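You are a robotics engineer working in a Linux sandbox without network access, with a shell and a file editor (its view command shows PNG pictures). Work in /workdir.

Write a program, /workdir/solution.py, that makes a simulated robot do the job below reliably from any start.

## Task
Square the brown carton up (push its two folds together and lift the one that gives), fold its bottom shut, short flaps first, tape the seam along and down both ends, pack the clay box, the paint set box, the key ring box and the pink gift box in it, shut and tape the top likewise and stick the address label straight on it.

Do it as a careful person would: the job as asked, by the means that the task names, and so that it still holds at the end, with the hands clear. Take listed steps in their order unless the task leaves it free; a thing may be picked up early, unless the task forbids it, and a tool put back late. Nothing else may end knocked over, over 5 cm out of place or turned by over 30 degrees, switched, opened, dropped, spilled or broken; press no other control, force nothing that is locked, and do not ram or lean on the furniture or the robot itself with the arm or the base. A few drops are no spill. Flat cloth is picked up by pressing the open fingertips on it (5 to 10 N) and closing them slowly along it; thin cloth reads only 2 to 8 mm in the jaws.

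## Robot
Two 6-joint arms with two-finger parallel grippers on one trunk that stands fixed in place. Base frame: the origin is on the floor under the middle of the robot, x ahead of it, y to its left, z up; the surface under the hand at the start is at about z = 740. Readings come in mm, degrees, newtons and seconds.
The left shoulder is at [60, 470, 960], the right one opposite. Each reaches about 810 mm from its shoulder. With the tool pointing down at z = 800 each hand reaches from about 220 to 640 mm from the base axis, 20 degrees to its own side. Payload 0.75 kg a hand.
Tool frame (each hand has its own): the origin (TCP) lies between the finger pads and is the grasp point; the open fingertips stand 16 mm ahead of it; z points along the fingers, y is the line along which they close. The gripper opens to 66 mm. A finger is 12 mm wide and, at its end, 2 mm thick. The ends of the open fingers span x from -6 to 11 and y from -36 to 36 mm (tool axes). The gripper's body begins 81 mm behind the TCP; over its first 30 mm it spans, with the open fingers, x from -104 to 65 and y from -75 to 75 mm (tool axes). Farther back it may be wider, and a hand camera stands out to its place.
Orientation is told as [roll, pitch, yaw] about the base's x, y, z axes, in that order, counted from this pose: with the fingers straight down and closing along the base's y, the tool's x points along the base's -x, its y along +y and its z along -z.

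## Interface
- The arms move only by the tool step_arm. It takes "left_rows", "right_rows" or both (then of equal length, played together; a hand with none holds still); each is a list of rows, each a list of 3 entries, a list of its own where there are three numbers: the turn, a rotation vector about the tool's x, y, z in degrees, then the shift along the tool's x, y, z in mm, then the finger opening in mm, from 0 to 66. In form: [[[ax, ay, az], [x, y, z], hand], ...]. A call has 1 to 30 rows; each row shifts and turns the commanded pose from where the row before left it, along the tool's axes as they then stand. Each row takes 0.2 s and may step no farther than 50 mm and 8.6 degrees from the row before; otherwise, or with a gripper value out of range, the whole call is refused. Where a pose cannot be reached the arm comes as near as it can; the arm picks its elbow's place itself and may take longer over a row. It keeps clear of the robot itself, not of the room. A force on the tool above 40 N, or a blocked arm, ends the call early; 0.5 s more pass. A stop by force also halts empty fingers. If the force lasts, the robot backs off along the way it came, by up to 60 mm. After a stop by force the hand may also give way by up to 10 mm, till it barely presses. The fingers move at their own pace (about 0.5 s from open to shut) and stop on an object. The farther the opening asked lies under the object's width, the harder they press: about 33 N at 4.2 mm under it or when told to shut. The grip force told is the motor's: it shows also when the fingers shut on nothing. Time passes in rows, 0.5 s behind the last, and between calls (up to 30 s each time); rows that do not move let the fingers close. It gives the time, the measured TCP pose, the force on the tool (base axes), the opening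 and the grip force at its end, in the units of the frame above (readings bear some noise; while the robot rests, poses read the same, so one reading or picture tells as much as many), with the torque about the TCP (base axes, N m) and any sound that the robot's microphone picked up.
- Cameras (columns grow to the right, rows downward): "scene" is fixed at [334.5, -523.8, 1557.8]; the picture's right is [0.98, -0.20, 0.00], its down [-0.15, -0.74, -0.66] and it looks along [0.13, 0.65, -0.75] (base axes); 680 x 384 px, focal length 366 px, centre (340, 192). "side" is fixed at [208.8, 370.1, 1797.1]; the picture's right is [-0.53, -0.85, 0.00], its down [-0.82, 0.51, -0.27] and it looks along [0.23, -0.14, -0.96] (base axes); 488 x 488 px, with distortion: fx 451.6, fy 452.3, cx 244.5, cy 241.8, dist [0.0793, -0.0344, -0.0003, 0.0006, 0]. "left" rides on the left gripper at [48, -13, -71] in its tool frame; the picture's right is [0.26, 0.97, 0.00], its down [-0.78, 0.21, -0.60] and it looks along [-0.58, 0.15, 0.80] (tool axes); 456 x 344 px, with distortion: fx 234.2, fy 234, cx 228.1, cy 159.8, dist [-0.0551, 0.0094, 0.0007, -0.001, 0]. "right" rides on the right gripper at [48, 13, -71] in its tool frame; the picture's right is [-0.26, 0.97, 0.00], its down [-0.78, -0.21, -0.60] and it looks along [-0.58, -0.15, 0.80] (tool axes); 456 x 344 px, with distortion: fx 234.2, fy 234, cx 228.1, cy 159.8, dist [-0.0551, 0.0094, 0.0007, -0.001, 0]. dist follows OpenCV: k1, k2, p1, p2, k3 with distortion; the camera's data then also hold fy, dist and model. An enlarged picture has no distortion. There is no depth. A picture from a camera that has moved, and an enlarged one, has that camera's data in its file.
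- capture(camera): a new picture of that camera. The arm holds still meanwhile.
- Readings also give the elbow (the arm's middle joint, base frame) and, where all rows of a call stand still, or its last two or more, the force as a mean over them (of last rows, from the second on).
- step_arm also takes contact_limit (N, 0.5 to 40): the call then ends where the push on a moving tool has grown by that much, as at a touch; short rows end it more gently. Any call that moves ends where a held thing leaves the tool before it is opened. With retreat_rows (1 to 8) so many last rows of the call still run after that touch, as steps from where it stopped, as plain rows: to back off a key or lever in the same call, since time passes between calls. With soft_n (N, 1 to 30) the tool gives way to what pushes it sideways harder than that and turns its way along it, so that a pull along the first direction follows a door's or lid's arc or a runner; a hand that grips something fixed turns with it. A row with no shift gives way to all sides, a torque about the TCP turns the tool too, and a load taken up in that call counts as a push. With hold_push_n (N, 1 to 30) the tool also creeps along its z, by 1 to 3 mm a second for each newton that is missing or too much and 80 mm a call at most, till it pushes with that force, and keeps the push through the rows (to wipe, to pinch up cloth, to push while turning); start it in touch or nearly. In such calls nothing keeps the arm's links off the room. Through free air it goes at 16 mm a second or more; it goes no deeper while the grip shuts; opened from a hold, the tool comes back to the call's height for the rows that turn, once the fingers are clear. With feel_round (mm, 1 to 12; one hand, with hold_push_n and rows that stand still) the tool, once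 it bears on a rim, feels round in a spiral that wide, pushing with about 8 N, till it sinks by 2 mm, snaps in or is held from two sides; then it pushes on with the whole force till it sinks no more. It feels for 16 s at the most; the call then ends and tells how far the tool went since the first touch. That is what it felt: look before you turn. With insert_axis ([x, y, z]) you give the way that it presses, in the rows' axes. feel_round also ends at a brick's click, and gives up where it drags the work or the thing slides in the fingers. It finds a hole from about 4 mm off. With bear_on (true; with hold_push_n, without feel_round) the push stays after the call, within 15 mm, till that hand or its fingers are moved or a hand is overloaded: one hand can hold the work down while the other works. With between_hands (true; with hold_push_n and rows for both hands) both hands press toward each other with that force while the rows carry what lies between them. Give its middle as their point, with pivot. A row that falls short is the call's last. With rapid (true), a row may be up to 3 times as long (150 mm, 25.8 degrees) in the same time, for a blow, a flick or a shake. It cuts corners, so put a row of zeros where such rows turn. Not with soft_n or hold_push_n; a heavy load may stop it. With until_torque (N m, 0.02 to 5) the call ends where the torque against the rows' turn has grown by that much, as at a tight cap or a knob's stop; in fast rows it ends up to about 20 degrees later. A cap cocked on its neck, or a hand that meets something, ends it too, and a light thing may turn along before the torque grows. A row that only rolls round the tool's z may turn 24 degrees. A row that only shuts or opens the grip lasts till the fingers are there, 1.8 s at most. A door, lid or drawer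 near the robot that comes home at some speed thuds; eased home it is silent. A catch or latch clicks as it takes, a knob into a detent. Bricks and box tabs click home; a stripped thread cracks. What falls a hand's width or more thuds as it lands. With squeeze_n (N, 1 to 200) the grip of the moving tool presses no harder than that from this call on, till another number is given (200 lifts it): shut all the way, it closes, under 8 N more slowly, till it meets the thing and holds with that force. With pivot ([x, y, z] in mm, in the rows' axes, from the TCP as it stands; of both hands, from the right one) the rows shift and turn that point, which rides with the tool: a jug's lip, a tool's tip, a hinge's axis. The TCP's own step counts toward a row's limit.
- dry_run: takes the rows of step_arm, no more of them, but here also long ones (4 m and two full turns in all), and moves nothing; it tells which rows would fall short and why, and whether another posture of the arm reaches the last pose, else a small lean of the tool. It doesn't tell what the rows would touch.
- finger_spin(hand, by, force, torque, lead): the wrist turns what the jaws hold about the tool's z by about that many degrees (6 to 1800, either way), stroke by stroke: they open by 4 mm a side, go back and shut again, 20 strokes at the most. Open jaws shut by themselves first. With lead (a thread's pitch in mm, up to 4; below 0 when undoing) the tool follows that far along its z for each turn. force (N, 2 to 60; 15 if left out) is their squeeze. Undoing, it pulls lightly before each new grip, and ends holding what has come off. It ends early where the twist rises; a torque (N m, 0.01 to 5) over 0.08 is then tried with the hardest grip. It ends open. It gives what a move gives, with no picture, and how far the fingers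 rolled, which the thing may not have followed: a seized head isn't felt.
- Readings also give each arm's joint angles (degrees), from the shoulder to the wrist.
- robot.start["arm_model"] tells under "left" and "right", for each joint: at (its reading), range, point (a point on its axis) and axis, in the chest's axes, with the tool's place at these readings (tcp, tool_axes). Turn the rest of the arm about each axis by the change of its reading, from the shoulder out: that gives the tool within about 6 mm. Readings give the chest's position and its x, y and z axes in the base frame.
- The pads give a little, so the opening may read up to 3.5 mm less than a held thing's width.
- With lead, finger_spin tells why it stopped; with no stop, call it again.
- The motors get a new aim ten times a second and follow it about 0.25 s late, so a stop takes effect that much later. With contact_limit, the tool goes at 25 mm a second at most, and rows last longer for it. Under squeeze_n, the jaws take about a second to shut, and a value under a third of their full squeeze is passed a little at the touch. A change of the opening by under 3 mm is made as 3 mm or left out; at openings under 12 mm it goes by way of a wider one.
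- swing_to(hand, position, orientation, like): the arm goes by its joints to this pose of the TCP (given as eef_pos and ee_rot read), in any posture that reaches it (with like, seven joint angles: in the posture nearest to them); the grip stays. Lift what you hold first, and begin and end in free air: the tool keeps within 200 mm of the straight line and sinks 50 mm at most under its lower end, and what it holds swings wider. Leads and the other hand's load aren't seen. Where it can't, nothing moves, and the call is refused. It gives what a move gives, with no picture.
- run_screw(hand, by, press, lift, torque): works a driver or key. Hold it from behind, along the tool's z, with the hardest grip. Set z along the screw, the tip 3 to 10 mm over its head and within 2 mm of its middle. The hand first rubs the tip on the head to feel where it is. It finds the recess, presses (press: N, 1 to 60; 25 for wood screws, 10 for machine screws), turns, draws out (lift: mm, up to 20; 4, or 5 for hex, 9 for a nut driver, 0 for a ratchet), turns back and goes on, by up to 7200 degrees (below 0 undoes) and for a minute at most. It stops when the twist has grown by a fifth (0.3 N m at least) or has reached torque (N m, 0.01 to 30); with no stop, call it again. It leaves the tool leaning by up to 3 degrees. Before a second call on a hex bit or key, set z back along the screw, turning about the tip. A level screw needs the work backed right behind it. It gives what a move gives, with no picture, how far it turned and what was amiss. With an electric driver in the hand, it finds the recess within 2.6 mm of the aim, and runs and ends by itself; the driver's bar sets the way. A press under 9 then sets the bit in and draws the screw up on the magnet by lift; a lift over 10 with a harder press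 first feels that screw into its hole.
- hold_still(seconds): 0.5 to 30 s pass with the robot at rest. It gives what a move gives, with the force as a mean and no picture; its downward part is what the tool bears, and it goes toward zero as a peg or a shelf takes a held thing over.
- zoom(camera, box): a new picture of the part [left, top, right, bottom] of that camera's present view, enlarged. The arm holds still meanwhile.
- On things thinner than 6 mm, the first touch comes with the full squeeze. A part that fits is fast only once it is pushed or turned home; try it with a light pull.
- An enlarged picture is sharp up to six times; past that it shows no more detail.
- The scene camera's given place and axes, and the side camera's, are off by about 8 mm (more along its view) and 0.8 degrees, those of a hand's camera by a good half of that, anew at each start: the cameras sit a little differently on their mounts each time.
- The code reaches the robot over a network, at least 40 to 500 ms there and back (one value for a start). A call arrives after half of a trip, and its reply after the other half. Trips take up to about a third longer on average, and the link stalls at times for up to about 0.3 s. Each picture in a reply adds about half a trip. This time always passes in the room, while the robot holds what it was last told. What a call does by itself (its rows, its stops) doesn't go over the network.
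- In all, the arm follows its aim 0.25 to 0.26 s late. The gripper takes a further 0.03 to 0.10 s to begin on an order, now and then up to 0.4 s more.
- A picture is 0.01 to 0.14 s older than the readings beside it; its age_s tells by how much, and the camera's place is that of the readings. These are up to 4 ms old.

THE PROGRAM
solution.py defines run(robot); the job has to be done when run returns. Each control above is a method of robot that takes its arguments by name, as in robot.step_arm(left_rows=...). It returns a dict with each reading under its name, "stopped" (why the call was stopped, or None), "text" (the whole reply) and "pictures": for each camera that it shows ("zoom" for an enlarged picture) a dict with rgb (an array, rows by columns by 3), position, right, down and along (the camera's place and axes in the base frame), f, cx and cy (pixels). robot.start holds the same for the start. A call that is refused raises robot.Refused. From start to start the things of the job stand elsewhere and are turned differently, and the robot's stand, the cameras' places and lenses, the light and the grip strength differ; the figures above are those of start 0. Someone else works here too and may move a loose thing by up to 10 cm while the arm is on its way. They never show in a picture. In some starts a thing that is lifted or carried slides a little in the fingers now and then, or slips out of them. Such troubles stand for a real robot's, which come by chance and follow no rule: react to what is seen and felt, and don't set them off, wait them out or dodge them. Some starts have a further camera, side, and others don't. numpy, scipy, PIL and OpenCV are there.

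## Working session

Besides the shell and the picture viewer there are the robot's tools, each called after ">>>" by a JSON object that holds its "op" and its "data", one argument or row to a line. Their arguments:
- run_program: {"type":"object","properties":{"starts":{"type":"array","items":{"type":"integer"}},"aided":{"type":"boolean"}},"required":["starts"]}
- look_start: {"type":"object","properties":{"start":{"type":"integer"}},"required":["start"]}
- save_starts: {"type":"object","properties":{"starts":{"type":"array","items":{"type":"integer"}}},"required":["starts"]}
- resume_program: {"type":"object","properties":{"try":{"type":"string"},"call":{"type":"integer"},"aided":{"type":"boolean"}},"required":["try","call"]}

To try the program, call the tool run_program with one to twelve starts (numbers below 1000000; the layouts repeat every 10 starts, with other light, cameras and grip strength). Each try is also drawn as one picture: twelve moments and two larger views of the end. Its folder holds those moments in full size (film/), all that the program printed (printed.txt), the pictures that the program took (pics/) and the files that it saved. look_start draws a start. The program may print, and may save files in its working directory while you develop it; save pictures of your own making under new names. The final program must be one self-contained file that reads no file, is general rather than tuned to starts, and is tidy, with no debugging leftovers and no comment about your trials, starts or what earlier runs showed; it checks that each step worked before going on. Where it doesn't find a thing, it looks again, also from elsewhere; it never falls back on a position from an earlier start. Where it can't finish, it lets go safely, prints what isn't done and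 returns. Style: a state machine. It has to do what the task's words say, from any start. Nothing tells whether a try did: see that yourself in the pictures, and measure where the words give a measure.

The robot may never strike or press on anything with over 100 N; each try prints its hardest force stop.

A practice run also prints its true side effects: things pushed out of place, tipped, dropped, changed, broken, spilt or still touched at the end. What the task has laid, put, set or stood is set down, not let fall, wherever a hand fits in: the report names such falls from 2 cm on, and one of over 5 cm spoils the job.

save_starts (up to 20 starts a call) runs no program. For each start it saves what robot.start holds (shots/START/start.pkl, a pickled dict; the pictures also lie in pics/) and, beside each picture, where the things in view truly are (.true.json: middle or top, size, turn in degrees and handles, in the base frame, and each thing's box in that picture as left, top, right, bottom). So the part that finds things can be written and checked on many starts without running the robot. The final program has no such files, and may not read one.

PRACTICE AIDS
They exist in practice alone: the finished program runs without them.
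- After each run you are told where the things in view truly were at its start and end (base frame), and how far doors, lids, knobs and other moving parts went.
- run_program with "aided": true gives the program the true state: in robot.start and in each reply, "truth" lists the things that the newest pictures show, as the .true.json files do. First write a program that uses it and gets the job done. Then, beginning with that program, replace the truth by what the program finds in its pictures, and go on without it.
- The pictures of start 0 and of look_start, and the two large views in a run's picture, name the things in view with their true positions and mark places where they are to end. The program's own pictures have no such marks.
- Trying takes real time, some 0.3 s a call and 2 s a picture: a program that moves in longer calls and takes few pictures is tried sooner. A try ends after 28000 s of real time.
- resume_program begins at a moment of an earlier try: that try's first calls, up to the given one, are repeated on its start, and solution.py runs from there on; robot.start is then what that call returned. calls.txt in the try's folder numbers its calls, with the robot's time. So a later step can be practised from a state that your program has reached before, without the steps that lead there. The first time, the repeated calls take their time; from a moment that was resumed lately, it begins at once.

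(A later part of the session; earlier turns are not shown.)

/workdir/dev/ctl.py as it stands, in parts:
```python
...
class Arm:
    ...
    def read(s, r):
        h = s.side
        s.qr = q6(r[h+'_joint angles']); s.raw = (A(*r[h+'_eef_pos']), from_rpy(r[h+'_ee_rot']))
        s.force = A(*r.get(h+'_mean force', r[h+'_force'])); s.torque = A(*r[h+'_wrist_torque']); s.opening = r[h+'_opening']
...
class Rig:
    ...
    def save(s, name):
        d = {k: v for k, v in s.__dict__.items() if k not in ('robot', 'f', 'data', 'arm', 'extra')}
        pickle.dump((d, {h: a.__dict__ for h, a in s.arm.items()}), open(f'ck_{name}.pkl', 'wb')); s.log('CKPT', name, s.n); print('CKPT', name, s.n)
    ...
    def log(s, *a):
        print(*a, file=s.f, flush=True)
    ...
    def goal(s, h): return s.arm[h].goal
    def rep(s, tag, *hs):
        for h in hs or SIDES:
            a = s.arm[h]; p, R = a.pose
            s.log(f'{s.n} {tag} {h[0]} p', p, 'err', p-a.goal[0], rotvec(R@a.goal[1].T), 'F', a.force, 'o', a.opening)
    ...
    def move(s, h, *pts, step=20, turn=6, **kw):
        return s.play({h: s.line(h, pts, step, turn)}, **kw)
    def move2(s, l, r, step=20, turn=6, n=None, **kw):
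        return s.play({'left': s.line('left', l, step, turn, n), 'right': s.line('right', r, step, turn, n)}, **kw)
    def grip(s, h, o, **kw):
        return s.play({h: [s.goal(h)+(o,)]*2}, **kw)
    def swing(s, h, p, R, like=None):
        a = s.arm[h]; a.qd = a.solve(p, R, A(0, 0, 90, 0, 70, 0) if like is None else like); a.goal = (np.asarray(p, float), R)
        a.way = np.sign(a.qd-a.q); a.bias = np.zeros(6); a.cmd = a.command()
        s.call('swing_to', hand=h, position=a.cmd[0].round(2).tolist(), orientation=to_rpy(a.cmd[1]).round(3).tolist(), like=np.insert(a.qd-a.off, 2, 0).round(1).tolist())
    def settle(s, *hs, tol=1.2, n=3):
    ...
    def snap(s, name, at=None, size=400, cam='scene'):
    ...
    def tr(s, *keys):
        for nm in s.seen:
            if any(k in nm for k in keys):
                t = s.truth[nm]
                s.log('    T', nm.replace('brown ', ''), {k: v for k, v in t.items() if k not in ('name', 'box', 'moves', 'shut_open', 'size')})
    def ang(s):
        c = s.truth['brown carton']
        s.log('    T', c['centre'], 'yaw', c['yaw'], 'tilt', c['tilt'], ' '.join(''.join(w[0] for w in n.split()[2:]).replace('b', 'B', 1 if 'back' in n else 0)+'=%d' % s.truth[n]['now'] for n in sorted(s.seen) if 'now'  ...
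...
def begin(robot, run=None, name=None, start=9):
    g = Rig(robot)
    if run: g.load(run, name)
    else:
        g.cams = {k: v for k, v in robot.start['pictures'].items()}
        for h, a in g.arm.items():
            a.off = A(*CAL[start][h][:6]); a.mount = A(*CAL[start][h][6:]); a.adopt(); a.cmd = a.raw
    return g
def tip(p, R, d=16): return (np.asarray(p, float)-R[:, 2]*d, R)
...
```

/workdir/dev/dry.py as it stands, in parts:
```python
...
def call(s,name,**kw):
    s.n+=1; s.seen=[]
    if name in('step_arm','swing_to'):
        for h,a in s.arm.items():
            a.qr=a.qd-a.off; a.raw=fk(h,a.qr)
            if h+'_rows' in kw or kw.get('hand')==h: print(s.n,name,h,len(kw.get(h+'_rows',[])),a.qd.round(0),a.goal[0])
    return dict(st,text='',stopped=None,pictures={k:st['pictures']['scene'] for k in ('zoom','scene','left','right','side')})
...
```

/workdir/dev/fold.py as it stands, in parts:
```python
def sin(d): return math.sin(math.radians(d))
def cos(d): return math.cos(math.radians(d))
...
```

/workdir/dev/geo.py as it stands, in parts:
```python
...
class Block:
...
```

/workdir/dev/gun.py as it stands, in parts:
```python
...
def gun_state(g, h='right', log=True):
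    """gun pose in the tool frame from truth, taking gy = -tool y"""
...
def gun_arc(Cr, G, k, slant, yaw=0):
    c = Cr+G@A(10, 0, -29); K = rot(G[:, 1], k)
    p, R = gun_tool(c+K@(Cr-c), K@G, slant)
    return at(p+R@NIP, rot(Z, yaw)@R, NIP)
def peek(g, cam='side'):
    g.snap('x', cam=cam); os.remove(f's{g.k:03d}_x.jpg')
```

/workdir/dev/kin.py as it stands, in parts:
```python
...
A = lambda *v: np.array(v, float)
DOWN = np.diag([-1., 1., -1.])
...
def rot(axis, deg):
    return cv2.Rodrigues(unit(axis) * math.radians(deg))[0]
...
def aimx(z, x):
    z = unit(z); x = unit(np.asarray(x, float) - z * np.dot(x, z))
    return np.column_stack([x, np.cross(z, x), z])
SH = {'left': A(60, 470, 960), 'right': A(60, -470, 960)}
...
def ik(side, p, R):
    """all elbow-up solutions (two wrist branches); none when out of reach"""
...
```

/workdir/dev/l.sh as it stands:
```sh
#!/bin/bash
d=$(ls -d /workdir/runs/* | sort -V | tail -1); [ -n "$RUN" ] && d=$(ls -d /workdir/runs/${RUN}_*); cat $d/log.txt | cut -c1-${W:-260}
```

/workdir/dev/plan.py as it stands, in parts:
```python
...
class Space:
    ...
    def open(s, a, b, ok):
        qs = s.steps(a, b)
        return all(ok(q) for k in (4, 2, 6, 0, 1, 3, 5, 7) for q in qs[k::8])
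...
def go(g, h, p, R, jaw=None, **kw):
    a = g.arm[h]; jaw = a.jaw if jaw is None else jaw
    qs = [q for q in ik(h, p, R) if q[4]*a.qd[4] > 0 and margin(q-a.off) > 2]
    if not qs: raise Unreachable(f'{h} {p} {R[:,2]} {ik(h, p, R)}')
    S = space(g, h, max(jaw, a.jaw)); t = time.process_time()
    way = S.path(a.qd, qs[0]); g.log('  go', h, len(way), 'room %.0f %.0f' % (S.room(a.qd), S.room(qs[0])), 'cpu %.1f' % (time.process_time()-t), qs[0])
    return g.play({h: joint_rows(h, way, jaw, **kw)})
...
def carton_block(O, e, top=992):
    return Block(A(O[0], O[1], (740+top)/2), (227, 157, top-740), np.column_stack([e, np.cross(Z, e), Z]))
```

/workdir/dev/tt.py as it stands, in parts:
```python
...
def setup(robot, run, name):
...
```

```bash
cd /workdir/dev; cat dry.py b.sh; cat > t60.py <<'EOF'
def run(robot):
    g, k, t, w, P, mv, st = setup(robot, '072', 'done'); C = A(400, 0, 860); O = k.O
    def look(n, cam='scene'): g.rep(n); g.snap(n, C, 560, cam=cam); g.ang()
    a = g.arm['right']
    pL, RL = g.goal('left'); g.move('left', (pL, RL, 0, Z*0), (pL+Z*50,)); g.extra = [carton_block(O, t, 922)]
    g.go('left', A(400, 330, 1000), DOWN)
    G = np.eye(3); Cr = A(455, -405, 769)-G@A(-141.5, 50.5, 0)
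    p, R = gun_arc(Cr, G, 50, 62, -12)
    g.go('right', p+Z*50, R, step=30, turn=5); peek(g); gun_state(g)
    g.move('right', (p, R), step=8); a.load = (.33, NIP); a.held = None
    g.move('right', *[gun_arc(Cr, G, k, max(62, 84-k), -6-k*.12) for k in range(45, -1, -5)], step=10); g.rep('down', 'right')
    a.load = (0, NIP); g.grip('right', 50); p, R = g.goal('right'); g.move('right', (p-R[:, 2]*80,)); g.snap('gun', A(455, -405, 769), 500); g.tr('gun')
    g.save('nogun')
    a.point = A(0, 0, 16)
    def left(O, z, out=0, f=0): 
        return tip(O+w*(78.5+out+4)+Z*z, aimx(-(w*1+t*.75+Z*.6), -Z))+(0, -w*f)
    def right(O, z, pitch, roll, out=0, f=0):
        R = rot(w, roll)@aimx(w, Z*FL); R = rot(t, pitch*np.sign((rot(t, 10)@-w)[2]))@R
        return tip(O-w*(78.5+out+6*sin(pitch))+Z*z, R)+(66, w*f)
    FL, SG_ = -1, 1
    g.go('left', *left(O, 858, 30)[:3]); g.go('right', *right(O, 858, 40, 0, 30)[:3])
    two = lambda *ws, **kw: g.move2([left(x[0], x[1], *x[4:]) for x in ws], [right(*x) for x in ws], **kw)
    two((O, 858, 40, 0, 3, 0), step=6); two((O, 858, 40, 0, 0, 9), step=2); look('grasp')
    O2 = A(400, 30, 0)
    two((O, 885, 40, 0, 0, 9), (O2, 935, 0, 0, 0, 9), step=10, turn=3); look('up')
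    two(*[(O2, 935, 0, SG_*r, 0, 9) for r in (45, 90)], turn=5); look('90')
    two(*[(O2, 935, 0, SG_*r, 0, 9) for r in (135, 180)], turn=5); look('180')
    two((O2, 900, 30, SG_*180, 0, 9), (O2, 820, 48, SG_*180, 0, 9), step=10, turn=3); two((O2, 801, 48, SG_*180, 0, 9), step=3); look('down')
    two((O2, 801, 48, SG_*180, 2, 0), (O2, 810, 48, SG_*180, 30, 0), step=5); look('free'); g.tr('carton')
    g.save('flipped')
EOF
./b.sh fold.py gun.py tt.py t60.py; DRY=1 python3 dry.py 9; cat /tmp/dry/log.txt | cut -c1-150
```

```text
"""kinematic dry run of solution.py with a perfect fake robot"""
import sys,pickle,os,shutil
os.makedirs('/tmp/dry',exist_ok=True); os.chdir('/tmp/dry'); open('log.txt','w')
exec(open('/workdir/solution.py').read())
st=pickle.load(open(f'/workdir/shots/{sys.argv[1] if len(sys.argv)>1 else 9}/start.pkl','rb'))
st['truth']=sum([json.load(open(f))['things'] for f in glob.glob(f'/workdir/shots/{sys.argv[1] if len(sys.argv)>1 else 9}/pics/*.true.json')],[])
class Fake: start=st
def call(s,name,**kw):
    s.n+=1; s.seen=[]
    if name in('step_arm','swing_to'):
        for h,a in s.arm.items():
            a.qr=a.qd-a.off; a.raw=fk(h,a.qr)
            if h+'_rows' in kw or kw.get('hand')==h: print(s.n,name,h,len(kw.get(h+'_rows',[])),a.qd.round(0),a.goal[0])
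    return dict(st,text='',stopped=None,pictures={k:st['pictures']['scene'] for k in ('zoom','scene','left','right','side')})
Rig.call=call; Rig.ang=lambda s:0
run(Fake)
#!/bin/bash
cd /workdir/dev; cat kin.py ctl.py geo.py plan.py "$@" > ../solution.py
281 step_arm left 8 [ 41.  44.  46.  39.  73. -71.] [438.9 -22.4 982.4]
282 step_arm left 16 [22.  3. 98. -0. 79. 22.] [ 400.  330. 1000.]
283 step_arm right 30 [  32.   31.   63.  -21.   91. -104.] [ 510.6 -268.   982.8]
284 step_arm right 13 [   4.   31.   66.    6.  104. -164.] [ 489.  -422.6  962.7]
286 step_arm right 7 [   4.   33.   72.    6.   96. -165.] [ 489.  -422.6  912.7]
287 step_arm right 20 [   9.   22.  126.   -4.   26. -162.] [ 401.7 -421.9  762. ]
288 step_arm right 2 [   9.   22.  126.   -4.   26. -162.] [ 401.7 -421.9  762. ]
289 step_arm right 5 [   9.    8.  126.   -2.   40. -163.] [ 393.4 -421.   841.5]
CKPT nogun 290
291 step_arm left 20 [  28.   45.   81.   82.   55. -118.] [492.3  59.8 864.9]
  go left 2 room 44 123 cpu 0.0 [22.4  2.5 98.5 -0.  79.  22.4]
  go right 3 room 43 61 cpu 0.0 [   3.6   31.    66.4    6.   103.8 -164. ]
    gun slant 112.0 inplane 12.0 pivot in gun [-110.4   33.5  186.3] open 21.9 roller [ 596.5 -455.5  769. ] STALE
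287 down r p [ 401.7 -421.9  762. ] err [0. 0. 0.] [ 0. -0. -0.] F [  3.1 -15.1  -7. ] o 21.9
CKPT nogun 290
  go left 2 room 123 29 cpu 0.0 [  27.7   45.    81.5   81.8   55.3 -118. ]Traceback (most recent call last):
  File "/workdir/dev/dry.py", line 16, in <module>
    run(Fake)
    ~~~^^^^^^
  File "<string>", line 435, in run
  File "<string>", line 330, in go
Unreachable: right [ 342.6 -138.8  868.3] [ 0.5  0.6 -0.6] [array([  48.7,   10.4,  135.3,  173.5,   15.7, -175.2]), array([ 48.7,  10.4, 135.3,  -6.5, -15.7,   4.8])]
```

```bash
cd /workdir/dev; python3 - <<'EOF'
s=open('t60.py').read()
i=s.index("    FL, SG_ = -1, 1")
s=s[:i]+'''    FL, SG_ = -1, 1
    g.go('left', *left(O, 842, 30)[:3]); g.go('right', A(330, -300, 1000), rot(Z, 40)@DOWN, 66)
    p, R = right(O, 842, 25, 0, 60)[:2]; g.log(ik('right', p, R)); g.swing('right', p+Z*50, R, like=A(50, 10, 130, 0, -30, 0)); g.move('right', right(O, 842, 25, 0, 30))
    two = lambda *ws, **kw: g.move2([left(x[0], x[1], *x[4:]) for x in ws], [right(*x) for x in ws], **kw)
    two((O, 842, 25, 0, 3, 0), step=6); two((O, 842, 25, 0, 0, 9), step=2); look('grasp')
    O2 = A(400, 30, 0)
    two((O, 870, 20, 0, 0, 9), (O2, 925, 0, 0, 0, 9), step=10, turn=3); look('up')
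    two(*[(O2, 925, 0, SG_*r, 0, 9) for r in (45, 90)], turn=5); look('90')
    two(*[(O2, 925, 0, SG_*r, 0, 9) for r in (135, 180)], turn=5); look('180')
    two((O2, 890, 15, SG_*180, 0, 9), (O2, 830, 27, SG_*180, 0, 9), step=10, turn=3); two((O2, 817, 27, SG_*180, 0, 9), step=3); look('down')
    two((O2, 817, 27, SG_*180, 2, 0), (O2, 830, 27, SG_*180, 30, 0), step=5); look('free'); g.tr('carton')
    g.save('flipped')
'''
open('t60.py','w').write(s)
EOF
./b.sh fold.py gun.py tt.py t60.py; DRY=1 python3 dry.py 9 2>&1 | tail -22; tail -n +7 /tmp/dry/log.txt | cut -c1-150 | head -5
```

```text
CKPT nogun 290
291 step_arm left 21 [  28.   47.   81.   83.   55. -120.] [492.3  59.8 848.9]
292 step_arm right 19 [ 32.  -6. 109.  -0.  77.  -8.] [ 330. -300. 1000.]
293 swing_to right 0 [ 48.   6. 148.  -4. -39.   2.] [ 323.1 -162.9  898.8]
294 step_arm right 3 [ 48.  21. 142.  -3. -47.   1.] [ 342.  -139.6  848.8]
295 step_arm left 5 [  31.   46.   83.   85.   53. -121.] [475.3  38.9 848.9]
295 step_arm right 5 [ 49.  23. 136.  -3. -44.   1.] [ 359.  -118.6  848.8]
296 step_arm left 2 [  31.   46.   83.   86.   52. -121.] [473.5  36.5 848.9]
296 step_arm right 2 [ 49.  23. 135.  -3. -43.   1.] [ 360.9 -116.2  848.8]
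298 step_arm left 13 [  24.   29.   98.   80.   58. -118.] [452.5 108.5 931.9]
298 step_arm right 13 [ 60.  27. 129.  10. -66.  -4.] [340.5 -43.4 925. ]
300 step_arm left 18 [  24.   29.   98.   80.   58. -118.] [452.5 108.5 931.9]
300 step_arm right 18 [ 60.  27. 129.  10. -66.  86.] [340.5 -43.4 925. ]
302 step_arm left 18 [  24.   29.   98.   80.   58. -118.] [452.5 108.5 931.9]
302 step_arm right 18 [ 60.  27. 129.  10. -66. 176.] [340.5 -43.4 925. ]
304 step_arm left 11 [  24.   41.   98.   88.   57. -133.] [452.5 108.5 836.9]
304 step_arm right 11 [ 60.  29. 124.  13. -36. 173.] [339.9 -44.2 837.3]
305 step_arm left 5 [  24.   42.   98.   89.   57. -135.] [452.5 108.5 823.9]
305 step_arm right 5 [ 60.  31. 124.  13. -38. 174.] [339.9 -44.2 824.3]
307 step_arm left 9 [  21.   42.   96.   85.   59. -132.] [471.3 131.8 836.9]
307 step_arm right 9 [ 61.  26. 131.  13. -40. 174.] [321.  -67.5 837.3]
CKPT flipped 308
  go right 2 room 72 134 cpu 0.0 [ 32.2  -6.4 108.9   0.   77.5  -7.8]
[array([  48.1,   18.7,  147.7,  176.7,   51.5, -179.1]), array([ 48.1,  18.7, 147.7,  -3.3, -51.5,   0.9])]
296 grasp l p [473.5  36.5 848.9] err [-0.  0.  0.] [-0.  0.  0.] F [-3.4  3.1 20.8] o 0.0
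296 grasp r p [ 360.9 -116.2  848.8] err [-0. -0. -0.] [ 0. -0.  0.] F [  3.1 -15.1  -7. ] o 21.9
298 up l p [452.5 108.5 931.9] err [0. 0. 0.] [-0. -0. -0.] F [-3.4  3.1 20.8] o 0.0
```

```bash
cd /workdir/dev; python3 - <<'EOF'
s=open('t60.py').read()
s=s.replace('''        R = rot(w, roll)@aimx(w, Z*FL); R = rot(t, pitch*np.sign((rot(t, 10)@-w)[2]))@R
''','''        R = rot(w, roll-160)@aimx(w, -Z); R = R@rot(Y, -pitch*np.sign(R[2, 0]))
''').replace("like=A(50, 10, 130, 0, -30, 0)","like=A(50, 10, 130, 0, -30, -160)")
open('t60.py','w').write(s)
EOF
./b.sh fold.py gun.py tt.py t60.py; DRY=1 python3 dry.py 9 2>&1 | tail -20 | grep -v left
```

```text
292 step_arm right 19 [ 32.  -6. 109.  -0.  77.  -8.] [ 330. -300. 1000.]
293 swing_to right 0 [  40.    8.  147.  -27.  -43. -146.] [ 324.9 -164.3  898.4]
294 step_arm right 3 [  41.   22.  141.  -22.  -51. -151.] [ 343.8 -141.   848.4]
295 step_arm right 5 [  42.   24.  135.  -22.  -47. -150.] [ 360.8 -120.   848.4]
296 step_arm right 2 [  42.   25.  135.  -22.  -47. -150.] [ 362.7 -117.7  848.4]
298 step_arm right 13 [  60.   27.  129.   10.  -66. -164.] [340.5 -43.4 925. ]
300 step_arm right 18 [ 60.  27. 129.  10. -66. -74.] [340.5 -43.4 925. ]
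302 step_arm right 18 [ 60.  27. 129.  10. -66.  16.] [340.5 -43.4 925. ]
304 step_arm right 11 [ 54.  29. 125. -10. -39.  27.] [341.8 -45.8 836.8]
305 step_arm right 5 [ 54.  32. 125. -10. -41.  26.] [341.8 -45.8 823.8]
307 step_arm right 9 [ 54.  27. 132.  -9. -43.  26.] [323.  -69.1 836.8]
CKPT flipped 308
```

>>> {"op": "resume_program", "data": {
  "try": "runs/072_start9",
  "call": 279,
  "aided": true
}}

```text
start 9: the program ran to its end; ended at 477 s after 29 calls; force stops 0; side effects: none; picture: runs/074_start9/film.png
truly, at the start (base frame, mm): brown carton middle [430.0, 100.0, 742.0], turned -90.0 degrees; clay box middle [344.0, 476.0, 765.0], turned 67.0 degrees; brown carton inside top [385.0, 100.0, 818.0], turned -90.0 degrees; paint set box middle [415.0, 441.0, 763.0], turned 60.0 degrees; key ring box middle [487.0, 406.0, 761.0], turned 70.0 degrees; pink gift box middle [559.0, 371.0, 767.0], turned 57.0 degrees; address label middle [469.0, -250.0, 815.0], turned -90.0 degrees; brown carton back bottom flap middle [341.0, -50.0, 751.0], turned to 0.0 degrees (shut 90.0, open 0.0); brown carton back wall middle [430.0, -50.0, 751.0], turned to 178.0 degrees (shut 90.0, open 0.0); brown carton front bottom flap middle [341.0, 100.0, 742.0], turned to 0.0 degrees (shut 90.0, open 0.0); brown carton left bottom flap middle [345.0, 135.0, 748.0], turned to 0.0 degrees (shut 90.0, open 0.0); order ware board middle [449.0, 419.0, 744.0], turned 64.0 degrees; brown carton left wall middle [430.0, 135.0, 748.0], turned to 2.0 degrees (shut 90.0, open 0.0); door lever middle [89.0, 671.0, 1021.0], turned to -0.0 degrees (shut 0.0, open 40.0); brown carton back top flap middle [519.0, -50.0, 751.0], turned to 0.0 degrees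 (shut 90.0, open 0.0); brown carton front top flap middle [519.0, 100.0, 742.0], turned to 0.0 degrees (shut 90.0, open 0.0)
truly, at the end (base frame, mm): brown carton middle [341.0, -22.0, 792.0], turned 141.0 degrees; clay box middle [344.0, 476.0, 765.0], turned 67.0 degrees; paint set box middle [415.0, 441.0, 763.0], turned 60.0 degrees; key ring box middle [487.0, 406.0, 761.0], turned 70.0 degrees; pink gift box middle [559.0, 371.0, 767.0], turned 57.0 degrees; address label middle [469.0, -250.0, 815.0], turned -90.0 degrees; brown carton back top flap middle [431.0, 101.0, 881.0], turned to 0.7 degrees (shut 90.0, open 0.0); brown carton front top flap middle [341.0, -21.0, 881.0], turned to 1.5 degrees (shut 90.0, open 0.0); brown carton back wall middle [432.0, 102.0, 792.0], turned to 92.6 degrees (shut 90.0, open 0.0); brown carton front bottom flap middle [365.0, 8.0, 742.0], turned to 90.3 degrees (shut 90.0, open 0.0); brown carton back bottom flap middle [408.0, 72.0, 742.0], turned to 90.4 degrees (shut 90.0, open 0.0); brown carton left bottom flap middle [443.0, -8.0, 750.0], turned to 97.2 degrees (shut 90.0, open 0.0); brown carton left top flap middle [474.0, -30.0, 877.0], turned to 0.0 degrees (shut 90.0, open 0.0); brown carton left wall middle [474.0, -30.0, 792.0], turned to 87.4 degrees (shut 90.0, open 0.0); brown carton right bottom flap middle [329.0, 87.0, 751.0], turned to 97.8 degrees (shut 90.0, open 0.0); brown carton right top flap middle [299.0, 110.0, 877.0], turned to -0.0 degrees (shut 90.0, open 0.0)
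truly, parts that move: brown carton back bottom flap turns from 90 (shut) to 0 (open) degrees: 0 at the start, 0 to 90.6 on the way, 90.4 at the end; brown carton back wall turns from 90 (shut) to 0 (open) degrees: 178 at the start, 92.6 to 178 on the way, 92.6 at the end; brown carton front bottom flap turns from 90 (shut) to 0 (open) degrees: 0 at the start, 0 to 90.5 on the way, 90.3 at the end; brown carton left bottom flap turns from 90 (shut) to 0 (open) degrees: 0 at the start, 0 to 97.4 on the way, 97.2 at the end; brown carton left wall turns from 90 (shut) to 0 (open) degrees: 2 at the start, 2 to 87.4 on the way, 87.4 at the end; door lever turns from 0 (shut) to 40 (open) degrees: -0 at the start, -0 to -0 on the way, -0 at the end; brown carton back top flap turns from 90 (shut) to 0 (open) degrees: 0 at the start, -0.8 to 0.7 on the way, 0.7 at the end; brown carton front top flap turns from 90 (shut) to 0 (open) degrees: 0 at the start, 0 to 1.9 on the way, 1.5 at the end
CKPT nogun 290
CKPT flipped 308
```

```bash
cd /workdir/dev; ./l.sh | cut -c1-170; python3 mos.py 4 380 's0*.jpg'
```

```text
    gun slant 68.7 inplane -1.3 pivot in gun [-191.3   35.5  -20.7] open 21.9 roller [259.3  78.9 935.9] seen
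  go left 2 room 44 123 cpu 0.0 [22.4  2.5 98.5 -0.  79.  22.4]
  go right 3 room 50 64 cpu 0.0 [   3.6   31.    66.4    6.   103.8 -164. ]
    gun slant 42.5 inplane 1.1 pivot in gun [-194.3   30.6  -20.5] open 21.7 roller [ 568.3 -470.2  780.3] seen
287 down r p [ 404.8 -423.   761.9] err [ 3.2 -1.1 -0. ] [ 0.3 -0.3 -2. ] F [1.9 0.3 2.9] o 21.9
    T red tape gun {'centre': [463.0, -412.0, 769.0], 'yaw': -9.0, 'tilt': 0, 'foot_top_z': [740.0, 798.0], 'handles': [[368.0, -415.0, 769.0]]}
CKPT nogun 290
  go left 2 room 123 29 cpu 0.0 [  27.7   47.2   80.6   82.8   55.  -119.7]
  go right 2 room 72 134 cpu 0.0 [ 32.2  -6.4 108.9   0.   77.5  -7.8]
[array([ 39.7,  20.4, 146.7, 157. ,  54.6,  27.3]), array([  39.7,   20.4,  146.7,  -23. ,  -54.6, -152.7])]
296 grasp l p [473.3  33.  848. ] err [-1.8 -2.3 -1. ] [-0.1  0.3 -0.2] F [13.6 -1.1 -1.8] o 0.0
296 grasp r p [ 364.4 -120.   847.2] err [ 0.1 -1.1 -1.1] [-0.2  0.1 -0.2] F [-6.2 -8.4  4.3] o 65.7
    T [373.0, -101.0, 866.0] yaw -39.0 tilt 90 Bbf=90 Btf=0 Bw=92 fbf=90 lbf=97 ltf=0 lw=87 rbf=98 rw=87
298 up l p [448.4 105.3 931.9] err [-4.  -3.3 -0.1] [-0.1  0.1 -0.8] F [11.9 -1.7 -5. ] o 0.0
298 up r p [339.7 -46.  922.7] err [-0.8 -2.6 -2.3] [-0.3  0.  -0.1] F [-5.1 -9.1  4. ] o 65.7
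    T [352.0, -31.0, 937.0] yaw -38.0 tilt 95 Bbf=90 Btf=0 Bw=92 fbf=90 lbf=97 ltf=0 lw=87 rbf=98 rw=87
300 90 l p [448.7 106.1 932.2] err [-3.8 -2.4  0.3] [-0.1  0.1 -0.7] F [10.4 -0.9 -4. ] o 0.0
300 90 r p [339.5 -43.1 921.4] err [-1.   0.3 -3.6] [-0.5  0.1  0.2] F [-4.  -5.8  2.6] o 65.9
    T [362.0, -39.0, 921.0] yaw 143.0 tilt 90 Bbf=90 Btf=0 Bw=92 fbf=90 ftf=1 lbf=97 lw=87 rbf=98 rw=87
302 180 l p [449.1 106.7 933.2] err [-3.4 -1.8  1.3] [-0.2 -0.  -0.7] F [ 8.8  0.3 -4.3] o 0.0
302 180 r p [338.3 -42.4 922. ] err [-2.2  1.1 -3. ] [-0.3 -0.1  0.4] F [-3.7 -5.   1.6] o 65.9
    T [349.0, -28.0, 907.0] yaw 142.0 tilt 91 Bbf=90 Btf=0 Bw=92 fbf=90 ftf=1 lbf=97 rbf=98 rtf=0 rw=87
305 down l p [449.3 105.3 824.4] err [-3.2 -3.2  0.5] [ 0.   0.2 -0.6] F [-4.   5.7  4.5] o 0.0
305 down r p [342.8 -45.7 824.8] err [1. 0. 1.] [ 0.1 -0.5 -0.1] F [-4.8 -7.8  6.5] o 65.7
    T [340.0, -22.0, 792.0] yaw 141.0 tilt 90 Bbf=90 Btf=0 Bw=92 fbf=90 ftf=1 lbf=97 ltf=0 lw=87 rbf=98 rw=87
307 free l p [471.7 131.8 837.2] err [ 0.4 -0.1  0.3] [ 0.1  0.3 -0.1] F [ 0.3 -1.  -6.3] o 0.0
307 free r p [324.1 -69.2 836.5] err [ 1.1 -0.1 -0.4] [-0.  -0.2 -0.3] F [ 4.8  5.1 -7.7] o 65.7
    T [341.0, -22.0, 792.0] yaw 141.0 tilt 90 Bbf=90 Btf=0 Bw=92 fbf=90 ftf=1 lbf=97 ltf=0 lw=87 rbf=97 rtf=0
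    T carton {'centre': [341.0, -22.0, 792.0], 'yaw': 141.0, 'tilt': 90, 'foot_top_z': [742.0, 843.0]}
    T carton back top flap {'centre': [431.0, 101.0, 881.0], 'handles': [[431.0, 101.0, 911.0]], 'axis': [0.78, -0.63, 0.0], 'pivot': [432.0, 102.0, 843.0], 'now': 0.7}
    T carton front top flap {'centre': [341.0, -21.0, 881.0], 'handles': [[342.0, -21.0, 911.0]], 'axis': [-0.78, 0.63, 0.0], 'pivot': [341.0, -22.0, 843.0], 'now': 1.5}
    T carton back wall {'centre': [432.0, 102.0, 792.0], 'axis': [0.0, 0.0, -1.0], 'pivot': [345.0, 169.0, 792.0], 'now': 92.6}
    T carton front bottom flap {'centre': [365.0, 8.0, 742.0], 'handles': [[411.0, 9.0, 742.0]], 'axis': [0.78, -0.63, 0.0], 'pivot': [341.0, -22.0, 742.0], 'now': 90.3}
    T carton back bottom flap {'centre': [408.0, 72.0, 742.0], 'handles': [[361.0, 71.0, 742.0]], 'axis': [-0.78, 0.63, 0.0], 'pivot': [432.0, 102.0, 742.0], 'now': 90.4}
    T carton left bottom flap {'centre': [443.0, -8.0, 750.0], 'handles': [[433.0, 29.0, 754.0]], 'axis': [0.59, 0.81, 0.0], 'pivot': [474.0, -30.0, 746.0], 'now': 97.2}
    T carton left top flap {'centre': [474.0, -30.0, 877.0], 'handles': [[474.0, -30.0, 907.0]], 'axis': [-0.59, -0.81, 0.0], 'pivot': [474.0, -30.0, 839.0], 'now': 0.0}
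    T carton left wall {'centre': [474.0, -30.0, 792.0], 'axis': [0.0, 0.0, -1.0], 'pivot': [516.0, 32.0, 792.0], 'now': 87.4}
    T carton right bottom flap {'centre': [329.0, 87.0, 751.0], 'handles': [[339.0, 51.0, 755.0]], 'axis': [-0.59, -0.81, 0.0], 'pivot': [299.0, 110.0, 746.0], 'now': 97.
    T carton right top flap {'centre': [299.0, 110.0, 877.0], 'handles': [[299.0, 110.0, 907.0]], 'axis': [0.59, 0.81, 0.0], 'pivot': [299.0, 110.0, 839.0], 'now': -0.0}
CKPT flipped 308
/workdir/runs/074_start9 7 (570, 1520, 3)
```

View /workdir/pics/m.png

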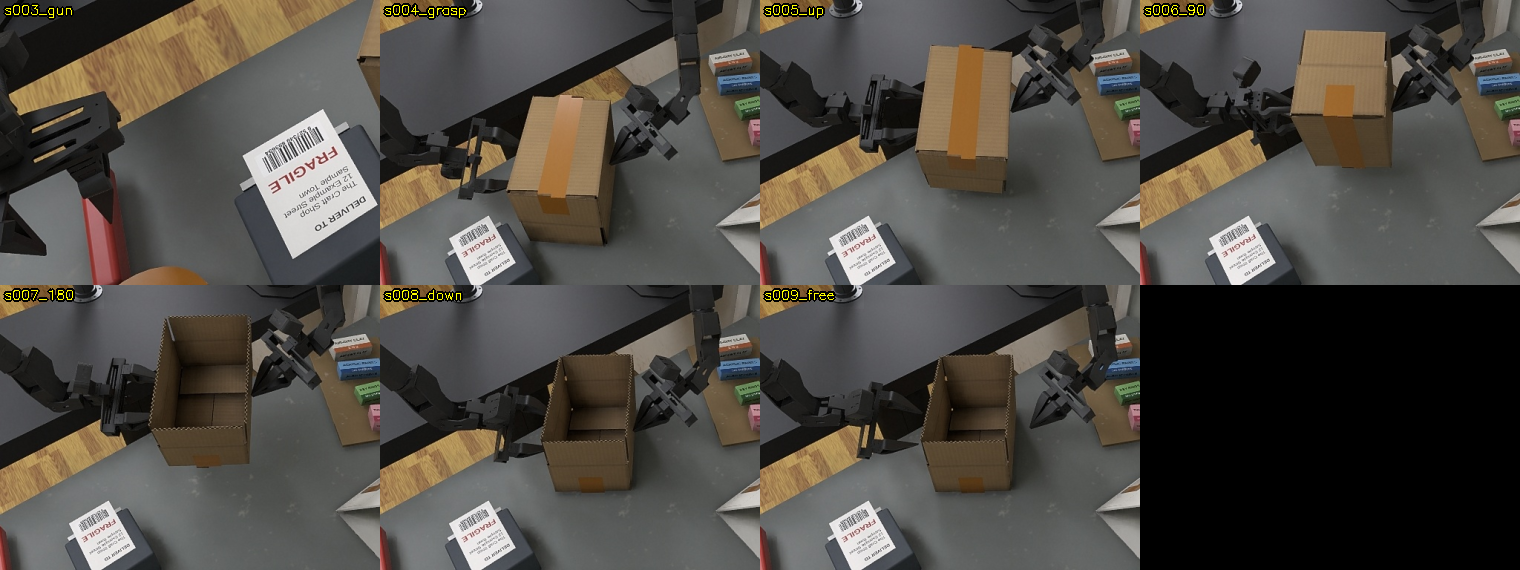

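```bash
cd /workdir/dev
cat > t61.py <<'EOF'
def run(robot):
    g = begin(robot, '074', 'flipped'); C = A(400, 40, 860)
    def look(n, cam='scene'): g.rep(n); g.snap(n, C, 560, cam=cam); g.ang()
    O, t, w = A(386.5, 40, 0), rot(Z, 141)@X, -rot(Z, 141)@Y
    g.extra = [carton_block(O, t, 920)]
    p, R = g.goal('right'); g.move('right', (p+A(10, -100, 90),)); g.swing('right', A(330, -250, 1030), rot(Z, 40)@DOWN, like=A(40, 0, 100, 0, 70, 0))
    def spread(n, al, r, tilt, x):
        R = aimx(-Z*cos(tilt)-n*sin(tilt), n*x)
        return tip(O+n*(75+r*sin(al)-7*cos(al))+Z*(843+r*cos(al)+7*sin(al)), R)+(66,)
    both = lambda al, r, tilt: (spread(w, al, r, tilt, -1), spread(-w, al, r, tilt, 1))
    def go(ws, **kw): g.move2([x[0] for x in ws], [x[1] for x in ws], **kw)
    s = both(-9, 100, 22)
    g.go('left', *s[0]); g.go('right', *s[1])
    go([both(-14, 58, 22)]); look('in'); last = -10
    for al in (60, 95, 120):
        go([both(a, 52, np.interp(a, [0, 60, 120], [22, 30, 30])) for a in np.arange(last+5, al+1, 5)]); look(f'a{al}')
        go([both(a, 52, np.interp(a, [0, 60, 120], [22, 30, 30])) for a in np.arange(al-10, al*.3, -10)]); look(f'r{al}'); last = int(al*.3)
        g.save(f'b{al}')
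EOF
./b.sh fold.py gun.py tt.py t61.py; DRY=1 python3 dry.py 9 2>&1 | tail -22
```

```text
309 step_arm right 7 [ 38.   1. 145. -39. -35.  45.] [ 333.  -169.1  926.8]
310 swing_to right 0 [39. -2. 98.  0. 84. -1.] [ 330. -250. 1030.]
311 step_arm left 28 [38. 36. 59. 22. 86. 88.] [423.3  85.4 955.5]
312 step_arm right 7 [59. 25. 78. -4. 56. 10.] [349.7  -5.4 955.5]
313 step_arm left 3 [38. 38. 64. 22. 79. 85.] [424.4  86.8 912.4]
313 step_arm right 3 [59. 27. 83. -4. 48. 10.] [348.6  -6.8 912.4]
315 step_arm left 14 [29. 42. 64. 30. 81. 73.] [464.9 136.8 888.9]
315 step_arm right 14 [ 61.  15. 110. -12.  26.  19.] [308.1 -56.8 888.9]
317 step_arm left 4 [34. 39. 64. 25. 80. 80.] [445.  112.2 908.8]
317 step_arm right 4 [60. 20. 95. -6. 40. 13.] [328.  -32.2 908.8]
CKPT b60 318
319 step_arm left 15 [28. 44. 65. 30. 79. 70.] [471.6 145.1 861.1]
319 step_arm right 15 [ 61.  17. 114. -15.  20.  23.] [301.4 -65.1 861.1]
321 step_arm left 6 [32. 40. 64. 27. 81. 77.] [453.4 122.6 903.9]
321 step_arm right 6 [ 60.  18. 101.  -7.  35.  14.] [319.6 -42.6 903.9]
CKPT b95 322
323 step_arm left 18 [28. 46. 67. 30. 76. 69.] [469.7 142.7 838.6]
323 step_arm right 18 [ 61.  20. 114. -18.  17.  26.] [303.3 -62.7 838.6]
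325 step_arm left 8 [31. 40. 64. 27. 81. 76.] [456.  125.8 901.5]
325 step_arm right 8 [ 61.  17. 103.  -8.  33.  15.] [317.  -45.8 901.5]
CKPT b120 326
```

>>> {"op": "resume_program", "data": {
  "try": "runs/074_start9",
  "call": 308,
  "aided": true
}}

```text
start 9: the program ran to its end; ended at 510 s after 18 calls; force stops 0; side effects: none; picture: runs/075_start9/film.png
truly, at the start (base frame, mm): brown carton middle [430.0, 100.0, 742.0], turned -90.0 degrees; clay box middle [344.0, 476.0, 765.0], turned 67.0 degrees; brown carton inside top [385.0, 100.0, 818.0], turned -90.0 degrees; paint set box middle [415.0, 441.0, 763.0], turned 60.0 degrees; key ring box middle [487.0, 406.0, 761.0], turned 70.0 degrees; pink gift box middle [559.0, 371.0, 767.0], turned 57.0 degrees; address label middle [469.0, -250.0, 815.0], turned -90.0 degrees; brown carton back bottom flap middle [341.0, -50.0, 751.0], turned to 0.0 degrees (shut 90.0, open 0.0); brown carton back wall middle [430.0, -50.0, 751.0], turned to 178.0 degrees (shut 90.0, open 0.0); brown carton front bottom flap middle [341.0, 100.0, 742.0], turned to 0.0 degrees (shut 90.0, open 0.0); brown carton left bottom flap middle [345.0, 135.0, 748.0], turned to 0.0 degrees (shut 90.0, open 0.0); order ware board middle [449.0, 419.0, 744.0], turned 64.0 degrees; brown carton left wall middle [430.0, 135.0, 748.0], turned to 2.0 degrees (shut 90.0, open 0.0); door lever middle [89.0, 671.0, 1021.0], turned to -0.0 degrees (shut 0.0, open 40.0); brown carton back top flap middle [519.0, -50.0, 751.0], turned to 0.0 degrees (shut 90.0, open 0.0); brown carton front top flap middle [519.0, 100.0, 742.0], turned to 0.0 degrees (shut 90.0, open 0.0)
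truly, at the end (base frame, mm): brown carton middle [334.0, -27.0, 792.0], turned 140.0 degrees; clay box middle [344.0, 476.0, 765.0], turned 67.0 degrees; paint set box middle [415.0, 441.0, 763.0], turned 60.0 degrees; key ring box middle [487.0, 406.0, 761.0], turned 70.0 degrees; pink gift box middle [559.0, 371.0, 767.0], turned 57.0 degrees; address label middle [469.0, -250.0, 815.0], turned -90.0 degrees; brown carton front top flap middle [313.0, -52.0, 863.0], turned to -58.7 degrees (shut 90.0, open 0.0); brown carton back top flap middle [447.0, 117.0, 866.0], turned to -52.2 degrees (shut 90.0, open 0.0); brown carton back wall middle [428.0, 94.0, 792.0], turned to 92.6 degrees (shut 90.0, open 0.0); brown carton left top flap middle [466.0, -39.0, 877.0], turned to 0.0 degrees (shut 90.0, open 0.0); brown carton right top flap middle [295.0, 106.0, 877.0], turned to -0.0 degrees (shut 90.0, open 0.0); brown carton front bottom flap middle [359.0, 2.0, 742.0], turned to 90.3 degrees (shut 90.0, open 0.0); brown carton back bottom flap middle [403.0, 65.0, 742.0], turned to 90.3 degrees (shut 90.0, open 0.0); brown carton left wall middle [466.0, -39.0, 792.0], turned to 87.4 degrees (shut 90.0, open 0.0); brown carton right wall middle [295.0, 106.0, 792.0], turned to 87.4 degrees (shut 90.0, open 0.0); brown carton left bottom flap middle [436.0, -15.0, 750.0], turned to 96.4 degrees (shut 90.0, open 0.0)
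truly, parts that move: brown carton back bottom flap turns from 90 (shut) to 0 (open) degrees: 0 at the start, 0 to 90.6 on the way, 90.3 at the end; brown carton back wall turns from 90 (shut) to 0 (open) degrees: 178 at the start, 92.6 to 178 on the way, 92.6 at the end; brown carton front bottom flap turns from 90 (shut) to 0 (open) degrees: 0 at the start, 0 to 90.4 on the way, 90.3 at the end; brown carton left bottom flap turns from 90 (shut) to 0 (open) degrees: 0 at the start, 0 to 97.3 on the way, 96.4 at the end; brown carton left wall turns from 90 (shut) to 0 (open) degrees: 2 at the start, 2 to 87.4 on the way, 87.4 at the end; door lever turns from 0 (shut) to 40 (open) degrees: -0 at the start, -0 to -0 on the way, -0 at the end; brown carton back top flap turns from 90 (shut) to 0 (open) degrees: 0 at the start, -102.2 to 0.7 on the way, -52.2 at the end; brown carton front top flap turns from 90 (shut) to 0 (open) degrees: 0 at the start, -115.1 to 1.5 on the way, -58.7 at the end
CKPT b60 318
CKPT b95 322
CKPT b120 326
```

```bash
cd /workdir/dev; ./l.sh | cut -c1-170; python3 mos.py 4 380 's0*.jpg'
```

```text
  go left 4 room 10 17 cpu 0.0 [38.5 36.2 58.8 22.1 85.6 87.7]
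  go right 2 room 133 13 cpu 0.0 [59.2 24.9 77.8 -3.7 55.5  9.7]
313 in l p [424.4  85.7 914.3] err [ 0.  -1.1  1.9] [-0.  -0.1 -0.4] F [ 1.  -0.6  3.5] o 65.9
313 in r p [350.   -5.8 914.7] err [1.4 1.  2.3] [ 0.1 -0.2 -0. ] F [0.2 2.6 4. ] o 65.7
    T [341.0, -22.0, 792.0] yaw 141.0 tilt 90 Bbf=90 Btf=0 Bw=92 fbf=90 ftf=0 ltf=0 lw=87 rbf=97 rtf=0 rw=87
315 a60 l p [458.4 124.5 896.1] err [ -6.5 -12.3   7.2] [-0.4  0.2 -0.1] F [-8.4  0.1  4.5] o 65.5
315 a60 r p [312.6 -52.6 900.6] err [ 4.5  4.2 11.7] [ 1.6 -0.9 -0.3] F [ 7.1 11.4  3.4] o 65.7
    T [335.0, -27.0, 792.0] yaw 140.0 tilt 90 Bbf=90 Btf=-45 Bw=92 fbf=90 ftf=-42 lbf=96 ltf=0 lw=87 rtf=0 rw=87
317 r60 l p [444.8 109.9 910.6] err [-0.1 -2.2  1.8] [-0.4  0.  -0.2] F [11.2 -8.2 -2.4] o 65.9
317 r60 r p [327.1 -31.9 908.6] err [-0.9  0.3 -0.2] [0. 0. 0.] F [-3.9 -7.3  0.5] o 65.7
    T [336.0, -27.0, 792.0] yaw 140.0 tilt 90 Bbf=90 Btf=-25 Bw=92 fbf=90 ftf=-23 lbf=96 ltf=0 lw=87 rtf=0 rw=87
CKPT b60 318
319 a95 l p [467.8 136.6 868.4] err [-3.8 -8.6  7.3] [-0.6  0.4  0.2] F [-3.1 -0.2  7. ] o 65.9
319 a95 r p [305.4 -62.3 868.8] err [4.1 2.9 7.6] [ 1.  -0.9  0.1] F [2.7 3.7 8.4] o 65.7
    T [334.0, -29.0, 792.0] yaw 140.0 tilt 90 Bbf=90 Btf=-79 Bw=92 fbf=90 ftf=-83 lbf=96 ltf=0 lw=87 rtf=0 rw=87
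321 r95 l p [454.6 121.4 904.2] err [ 1.2 -1.2  0.3] [-0.2 -0.1 -0.1] F [ 9.4 -6.5 -2.7] o 65.9
321 r95 r p [317.5 -43.5 902.4] err [-2.1 -0.9 -1.5] [-0.3  0.1  0.2] F [-3.2 -7.2  0. ] o 65.7
    T [334.0, -29.0, 792.0] yaw 140.0 tilt 90 Bbf=90 Btf=-39 Bw=92 fbf=90 ftf=-41 lbf=96 ltf=0 lw=87 rtf=0 rw=87
CKPT b95 322
323 a120 l p [469.3 139.6 845.7] err [-0.4 -3.1  7.1] [-0.1  0.1  0.4] F [ 1.3 -0.7  7. ] o 65.9
323 a120 r p [305.8 -60.3 843.9] err [2.5 2.4 5.2] [ 0.  -0.9  0.6] F [-2.5 -7.1  6.6] o 65.9
    T [334.0, -27.0, 792.0] yaw 140.0 tilt 90 Bbf=90 Btf=-102 Bw=92 fbf=90 ftf=-115 lbf=96 ltf=0 lw=87 rbf=97 rtf=0
325 r120 l p [456.6 125.7 900.7] err [ 0.6 -0.1 -0.8] [-0.2  0.2  0.1] F [ 5.1 -3.1 -3.3] o 65.9
325 r120 r p [315.1 -46.3 900.1] err [-1.9 -0.5 -1.5] [-0.3  0.   0.1] F [-5.1 -7.3  1.1] o 65.7
    T [334.0, -27.0, 792.0] yaw 140.0 tilt 90 Bbf=90 Btf=-52 Bw=92 fbf=90 ftf=-58 lbf=96 ltf=0 lw=87 rtf=0 rw=87
CKPT b120 326
/workdir/runs/075_start9 7 (570, 1520, 3)
```

View /workdir/pics/m.png

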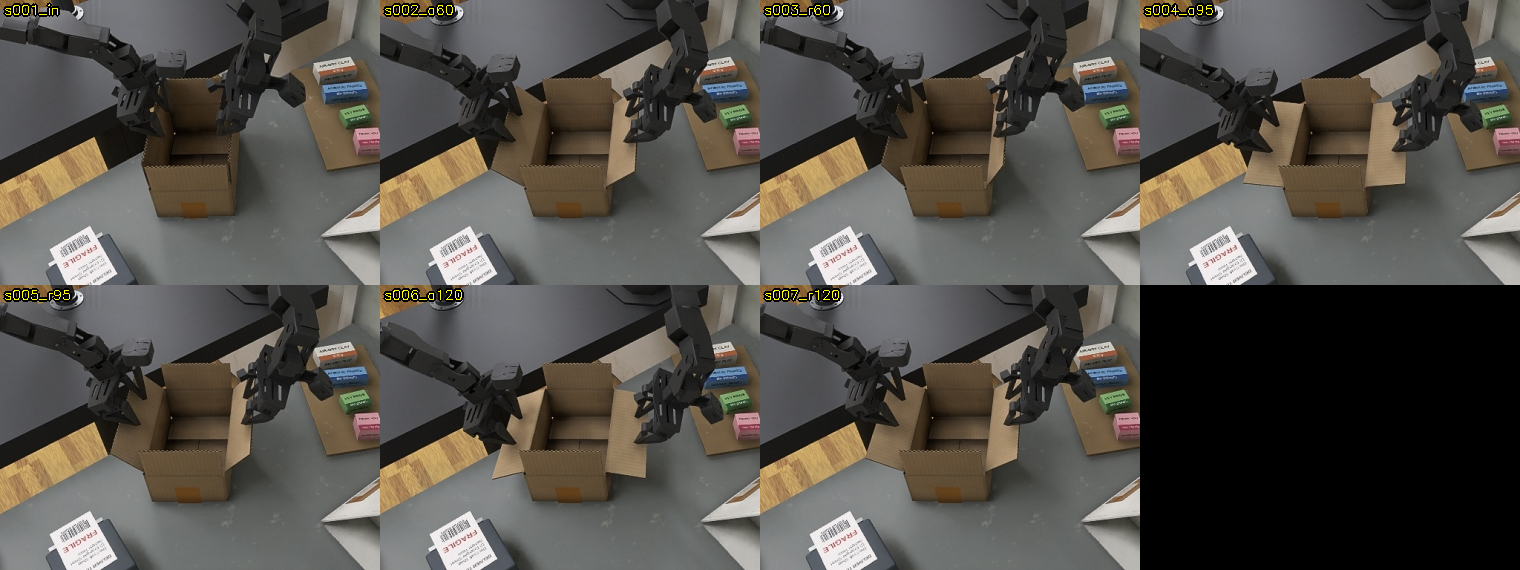

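```bash
cd /workdir/dev
cat > t62.py <<'EOF'
def run(robot):
    g = begin(robot, '075', 'b120'); C = A(400, 40, 860)
    def look(n, cam='side', at=C): g.rep(n, 'left'); g.snap(n, at, 420, cam=cam)
    O, t, w = A(381, 33.5, 0), rot(Z, 140)@X, -rot(Z, 140)@Y
    g.extra = [Block(O+Z*830, (227, 280, 180), np.column_stack([t, -w, Z]))]
    g.move2([(g.goal('left')[0]+Z*60,)], [(g.goal('right')[0]+Z*60,)]); g.go('right', A(330, -300, 1030), rot(Z, 40)@DOWN)
    a = g.arm['left']
    for name, size, side, base, roll in (('clay box', (100, 50, 32), 34, 747, 8), ('paint set box', (105, 40, 28), -33, 747, 8), ('pink gift box', (52, 48, 36), 34, 783, 0), ('key ring box', (62, 44, 24), -33, 779, 0)):
        b = g.truth[name]; d = rot(Z, b['yaw'])@X; P = A(*b['centre'][:2], 749+size[2]+1)
        d = d*np.sign(d@(SH['left']-P)+100*d[1]); R = aimx(-Z*cos(12)-d*sin(12), d)
        g.go('left', P+Z*70, R, 66); g.move('left', (P, R), step=10); g.settle('left'); g.grip('left', 0); g.rep('grip', 'left')
        f0 = g.call('hold_still', seconds=.5)
        g.move('left', (P+Z*60, R)); a.held = np.array([(x, 0, 18, 34) for x in (-30, 0, 30)], float)
        R = rot(t, roll*np.sign(side)*np.sign((rot(t, 9)@-Z)@w))@aimx(-Z*cos(12)-t*sin(12), t)
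        Q = O+w*(side-np.sign(side)*roll*.3)+Z*(base+size[2]+1+4+roll*.4)
        g.go('left', A(Q[0], Q[1], 985), R); look('over'); g.tr(name)
        g.move('left', (Q+Z*25, R)); g.move('left', (Q, R), step=5); look('down'); g.tr(name)
        g.grip('left', size[1]+8); a.held = None; g.move('left', (Q+Z*30-w*np.sign(side)*roll*.5,), (A(Q[0], Q[1], 960),), step=12); look('free'); g.tr(name); g.ang()
    g.go('left', A(380, 300, 1060), DOWN); look('all'); g.tr('box'); look('all', 'scene'); g.ang()
    g.save('packed')
EOF
./b.sh fold.py gun.py tt.py t62.py; DRY=1 python3 dry.py 9 2>&1 | tail -42 | cut -c1-100 | awk 'NR%2'
```

```text
327 step_arm left 3 [31. 38. 57. 27. 90. 81.] [456.  125.8 961.5]
328 step_arm right 8 [ 32.  -7. 104.  -0.  83.  -8.] [ 330. -300. 1030.]
330 step_arm left 7 [  7.  13. 138. -25.  28.  96.] [344. 476. 782.]
333 step_arm left 3 [  7.   1. 136. -18.  41.  87.] [344. 476. 842.]
336 step_arm left 9 [ 54.  40.  79. -13.  52.  21.] [401.3  57.7 812.2]
339 step_arm left 2 [ 54.  42.  80. -14.  49.  22.] [401.3  57.7 787.2]
342 step_arm left 18 [ 11.  11. 121. -16.  46.  82.] [415. 441. 848.]
344 step_arm left 2 [ 11.  21. 123. -21.  33.  88.] [415. 441. 778.]
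347 step_arm left 21 [55. 30. 62.  5. 74. 15.] [361.3  10.1 985. ]
350 step_arm left 5 [55. 43. 79.  6. 44. 12.] [361.3  10.1 783.2]
353 step_arm left 16 [55. 31. 66.  5. 70. 15.] [361.3  10.1 960. ]
356 step_arm left 7 [ 16.  41.  82. -14.  54.  81.] [559. 371. 786.]
359 step_arm left 3 [ 16.  36.  80. -13.  62.  79.] [559. 371. 846.]
362 step_arm left 7 [51. 35. 80. -3. 53. 12.] [402.9  59.5 849. ]
365 step_arm left 2 [51. 37. 81. -3. 50. 13.] [402.9  59.5 824. ]
368 step_arm left 18 [   3.   27.   96.   13.   62. -113.] [487. 406. 844.]
370 step_arm left 2 [   3.   35.   98.   15.   52. -116.] [487. 406. 774.]
373 step_arm left 17 [58. 32. 58. -4. 78. 19.] [359.8   8.2 985. ]
376 step_arm left 5 [58. 42. 76. -5. 51. 21.] [359.8   8.2 808. ]
379 step_arm left 14 [58. 33. 62. -4. 74. 19.] [359.8   8.2 960. ]
CKPT packed 383
```

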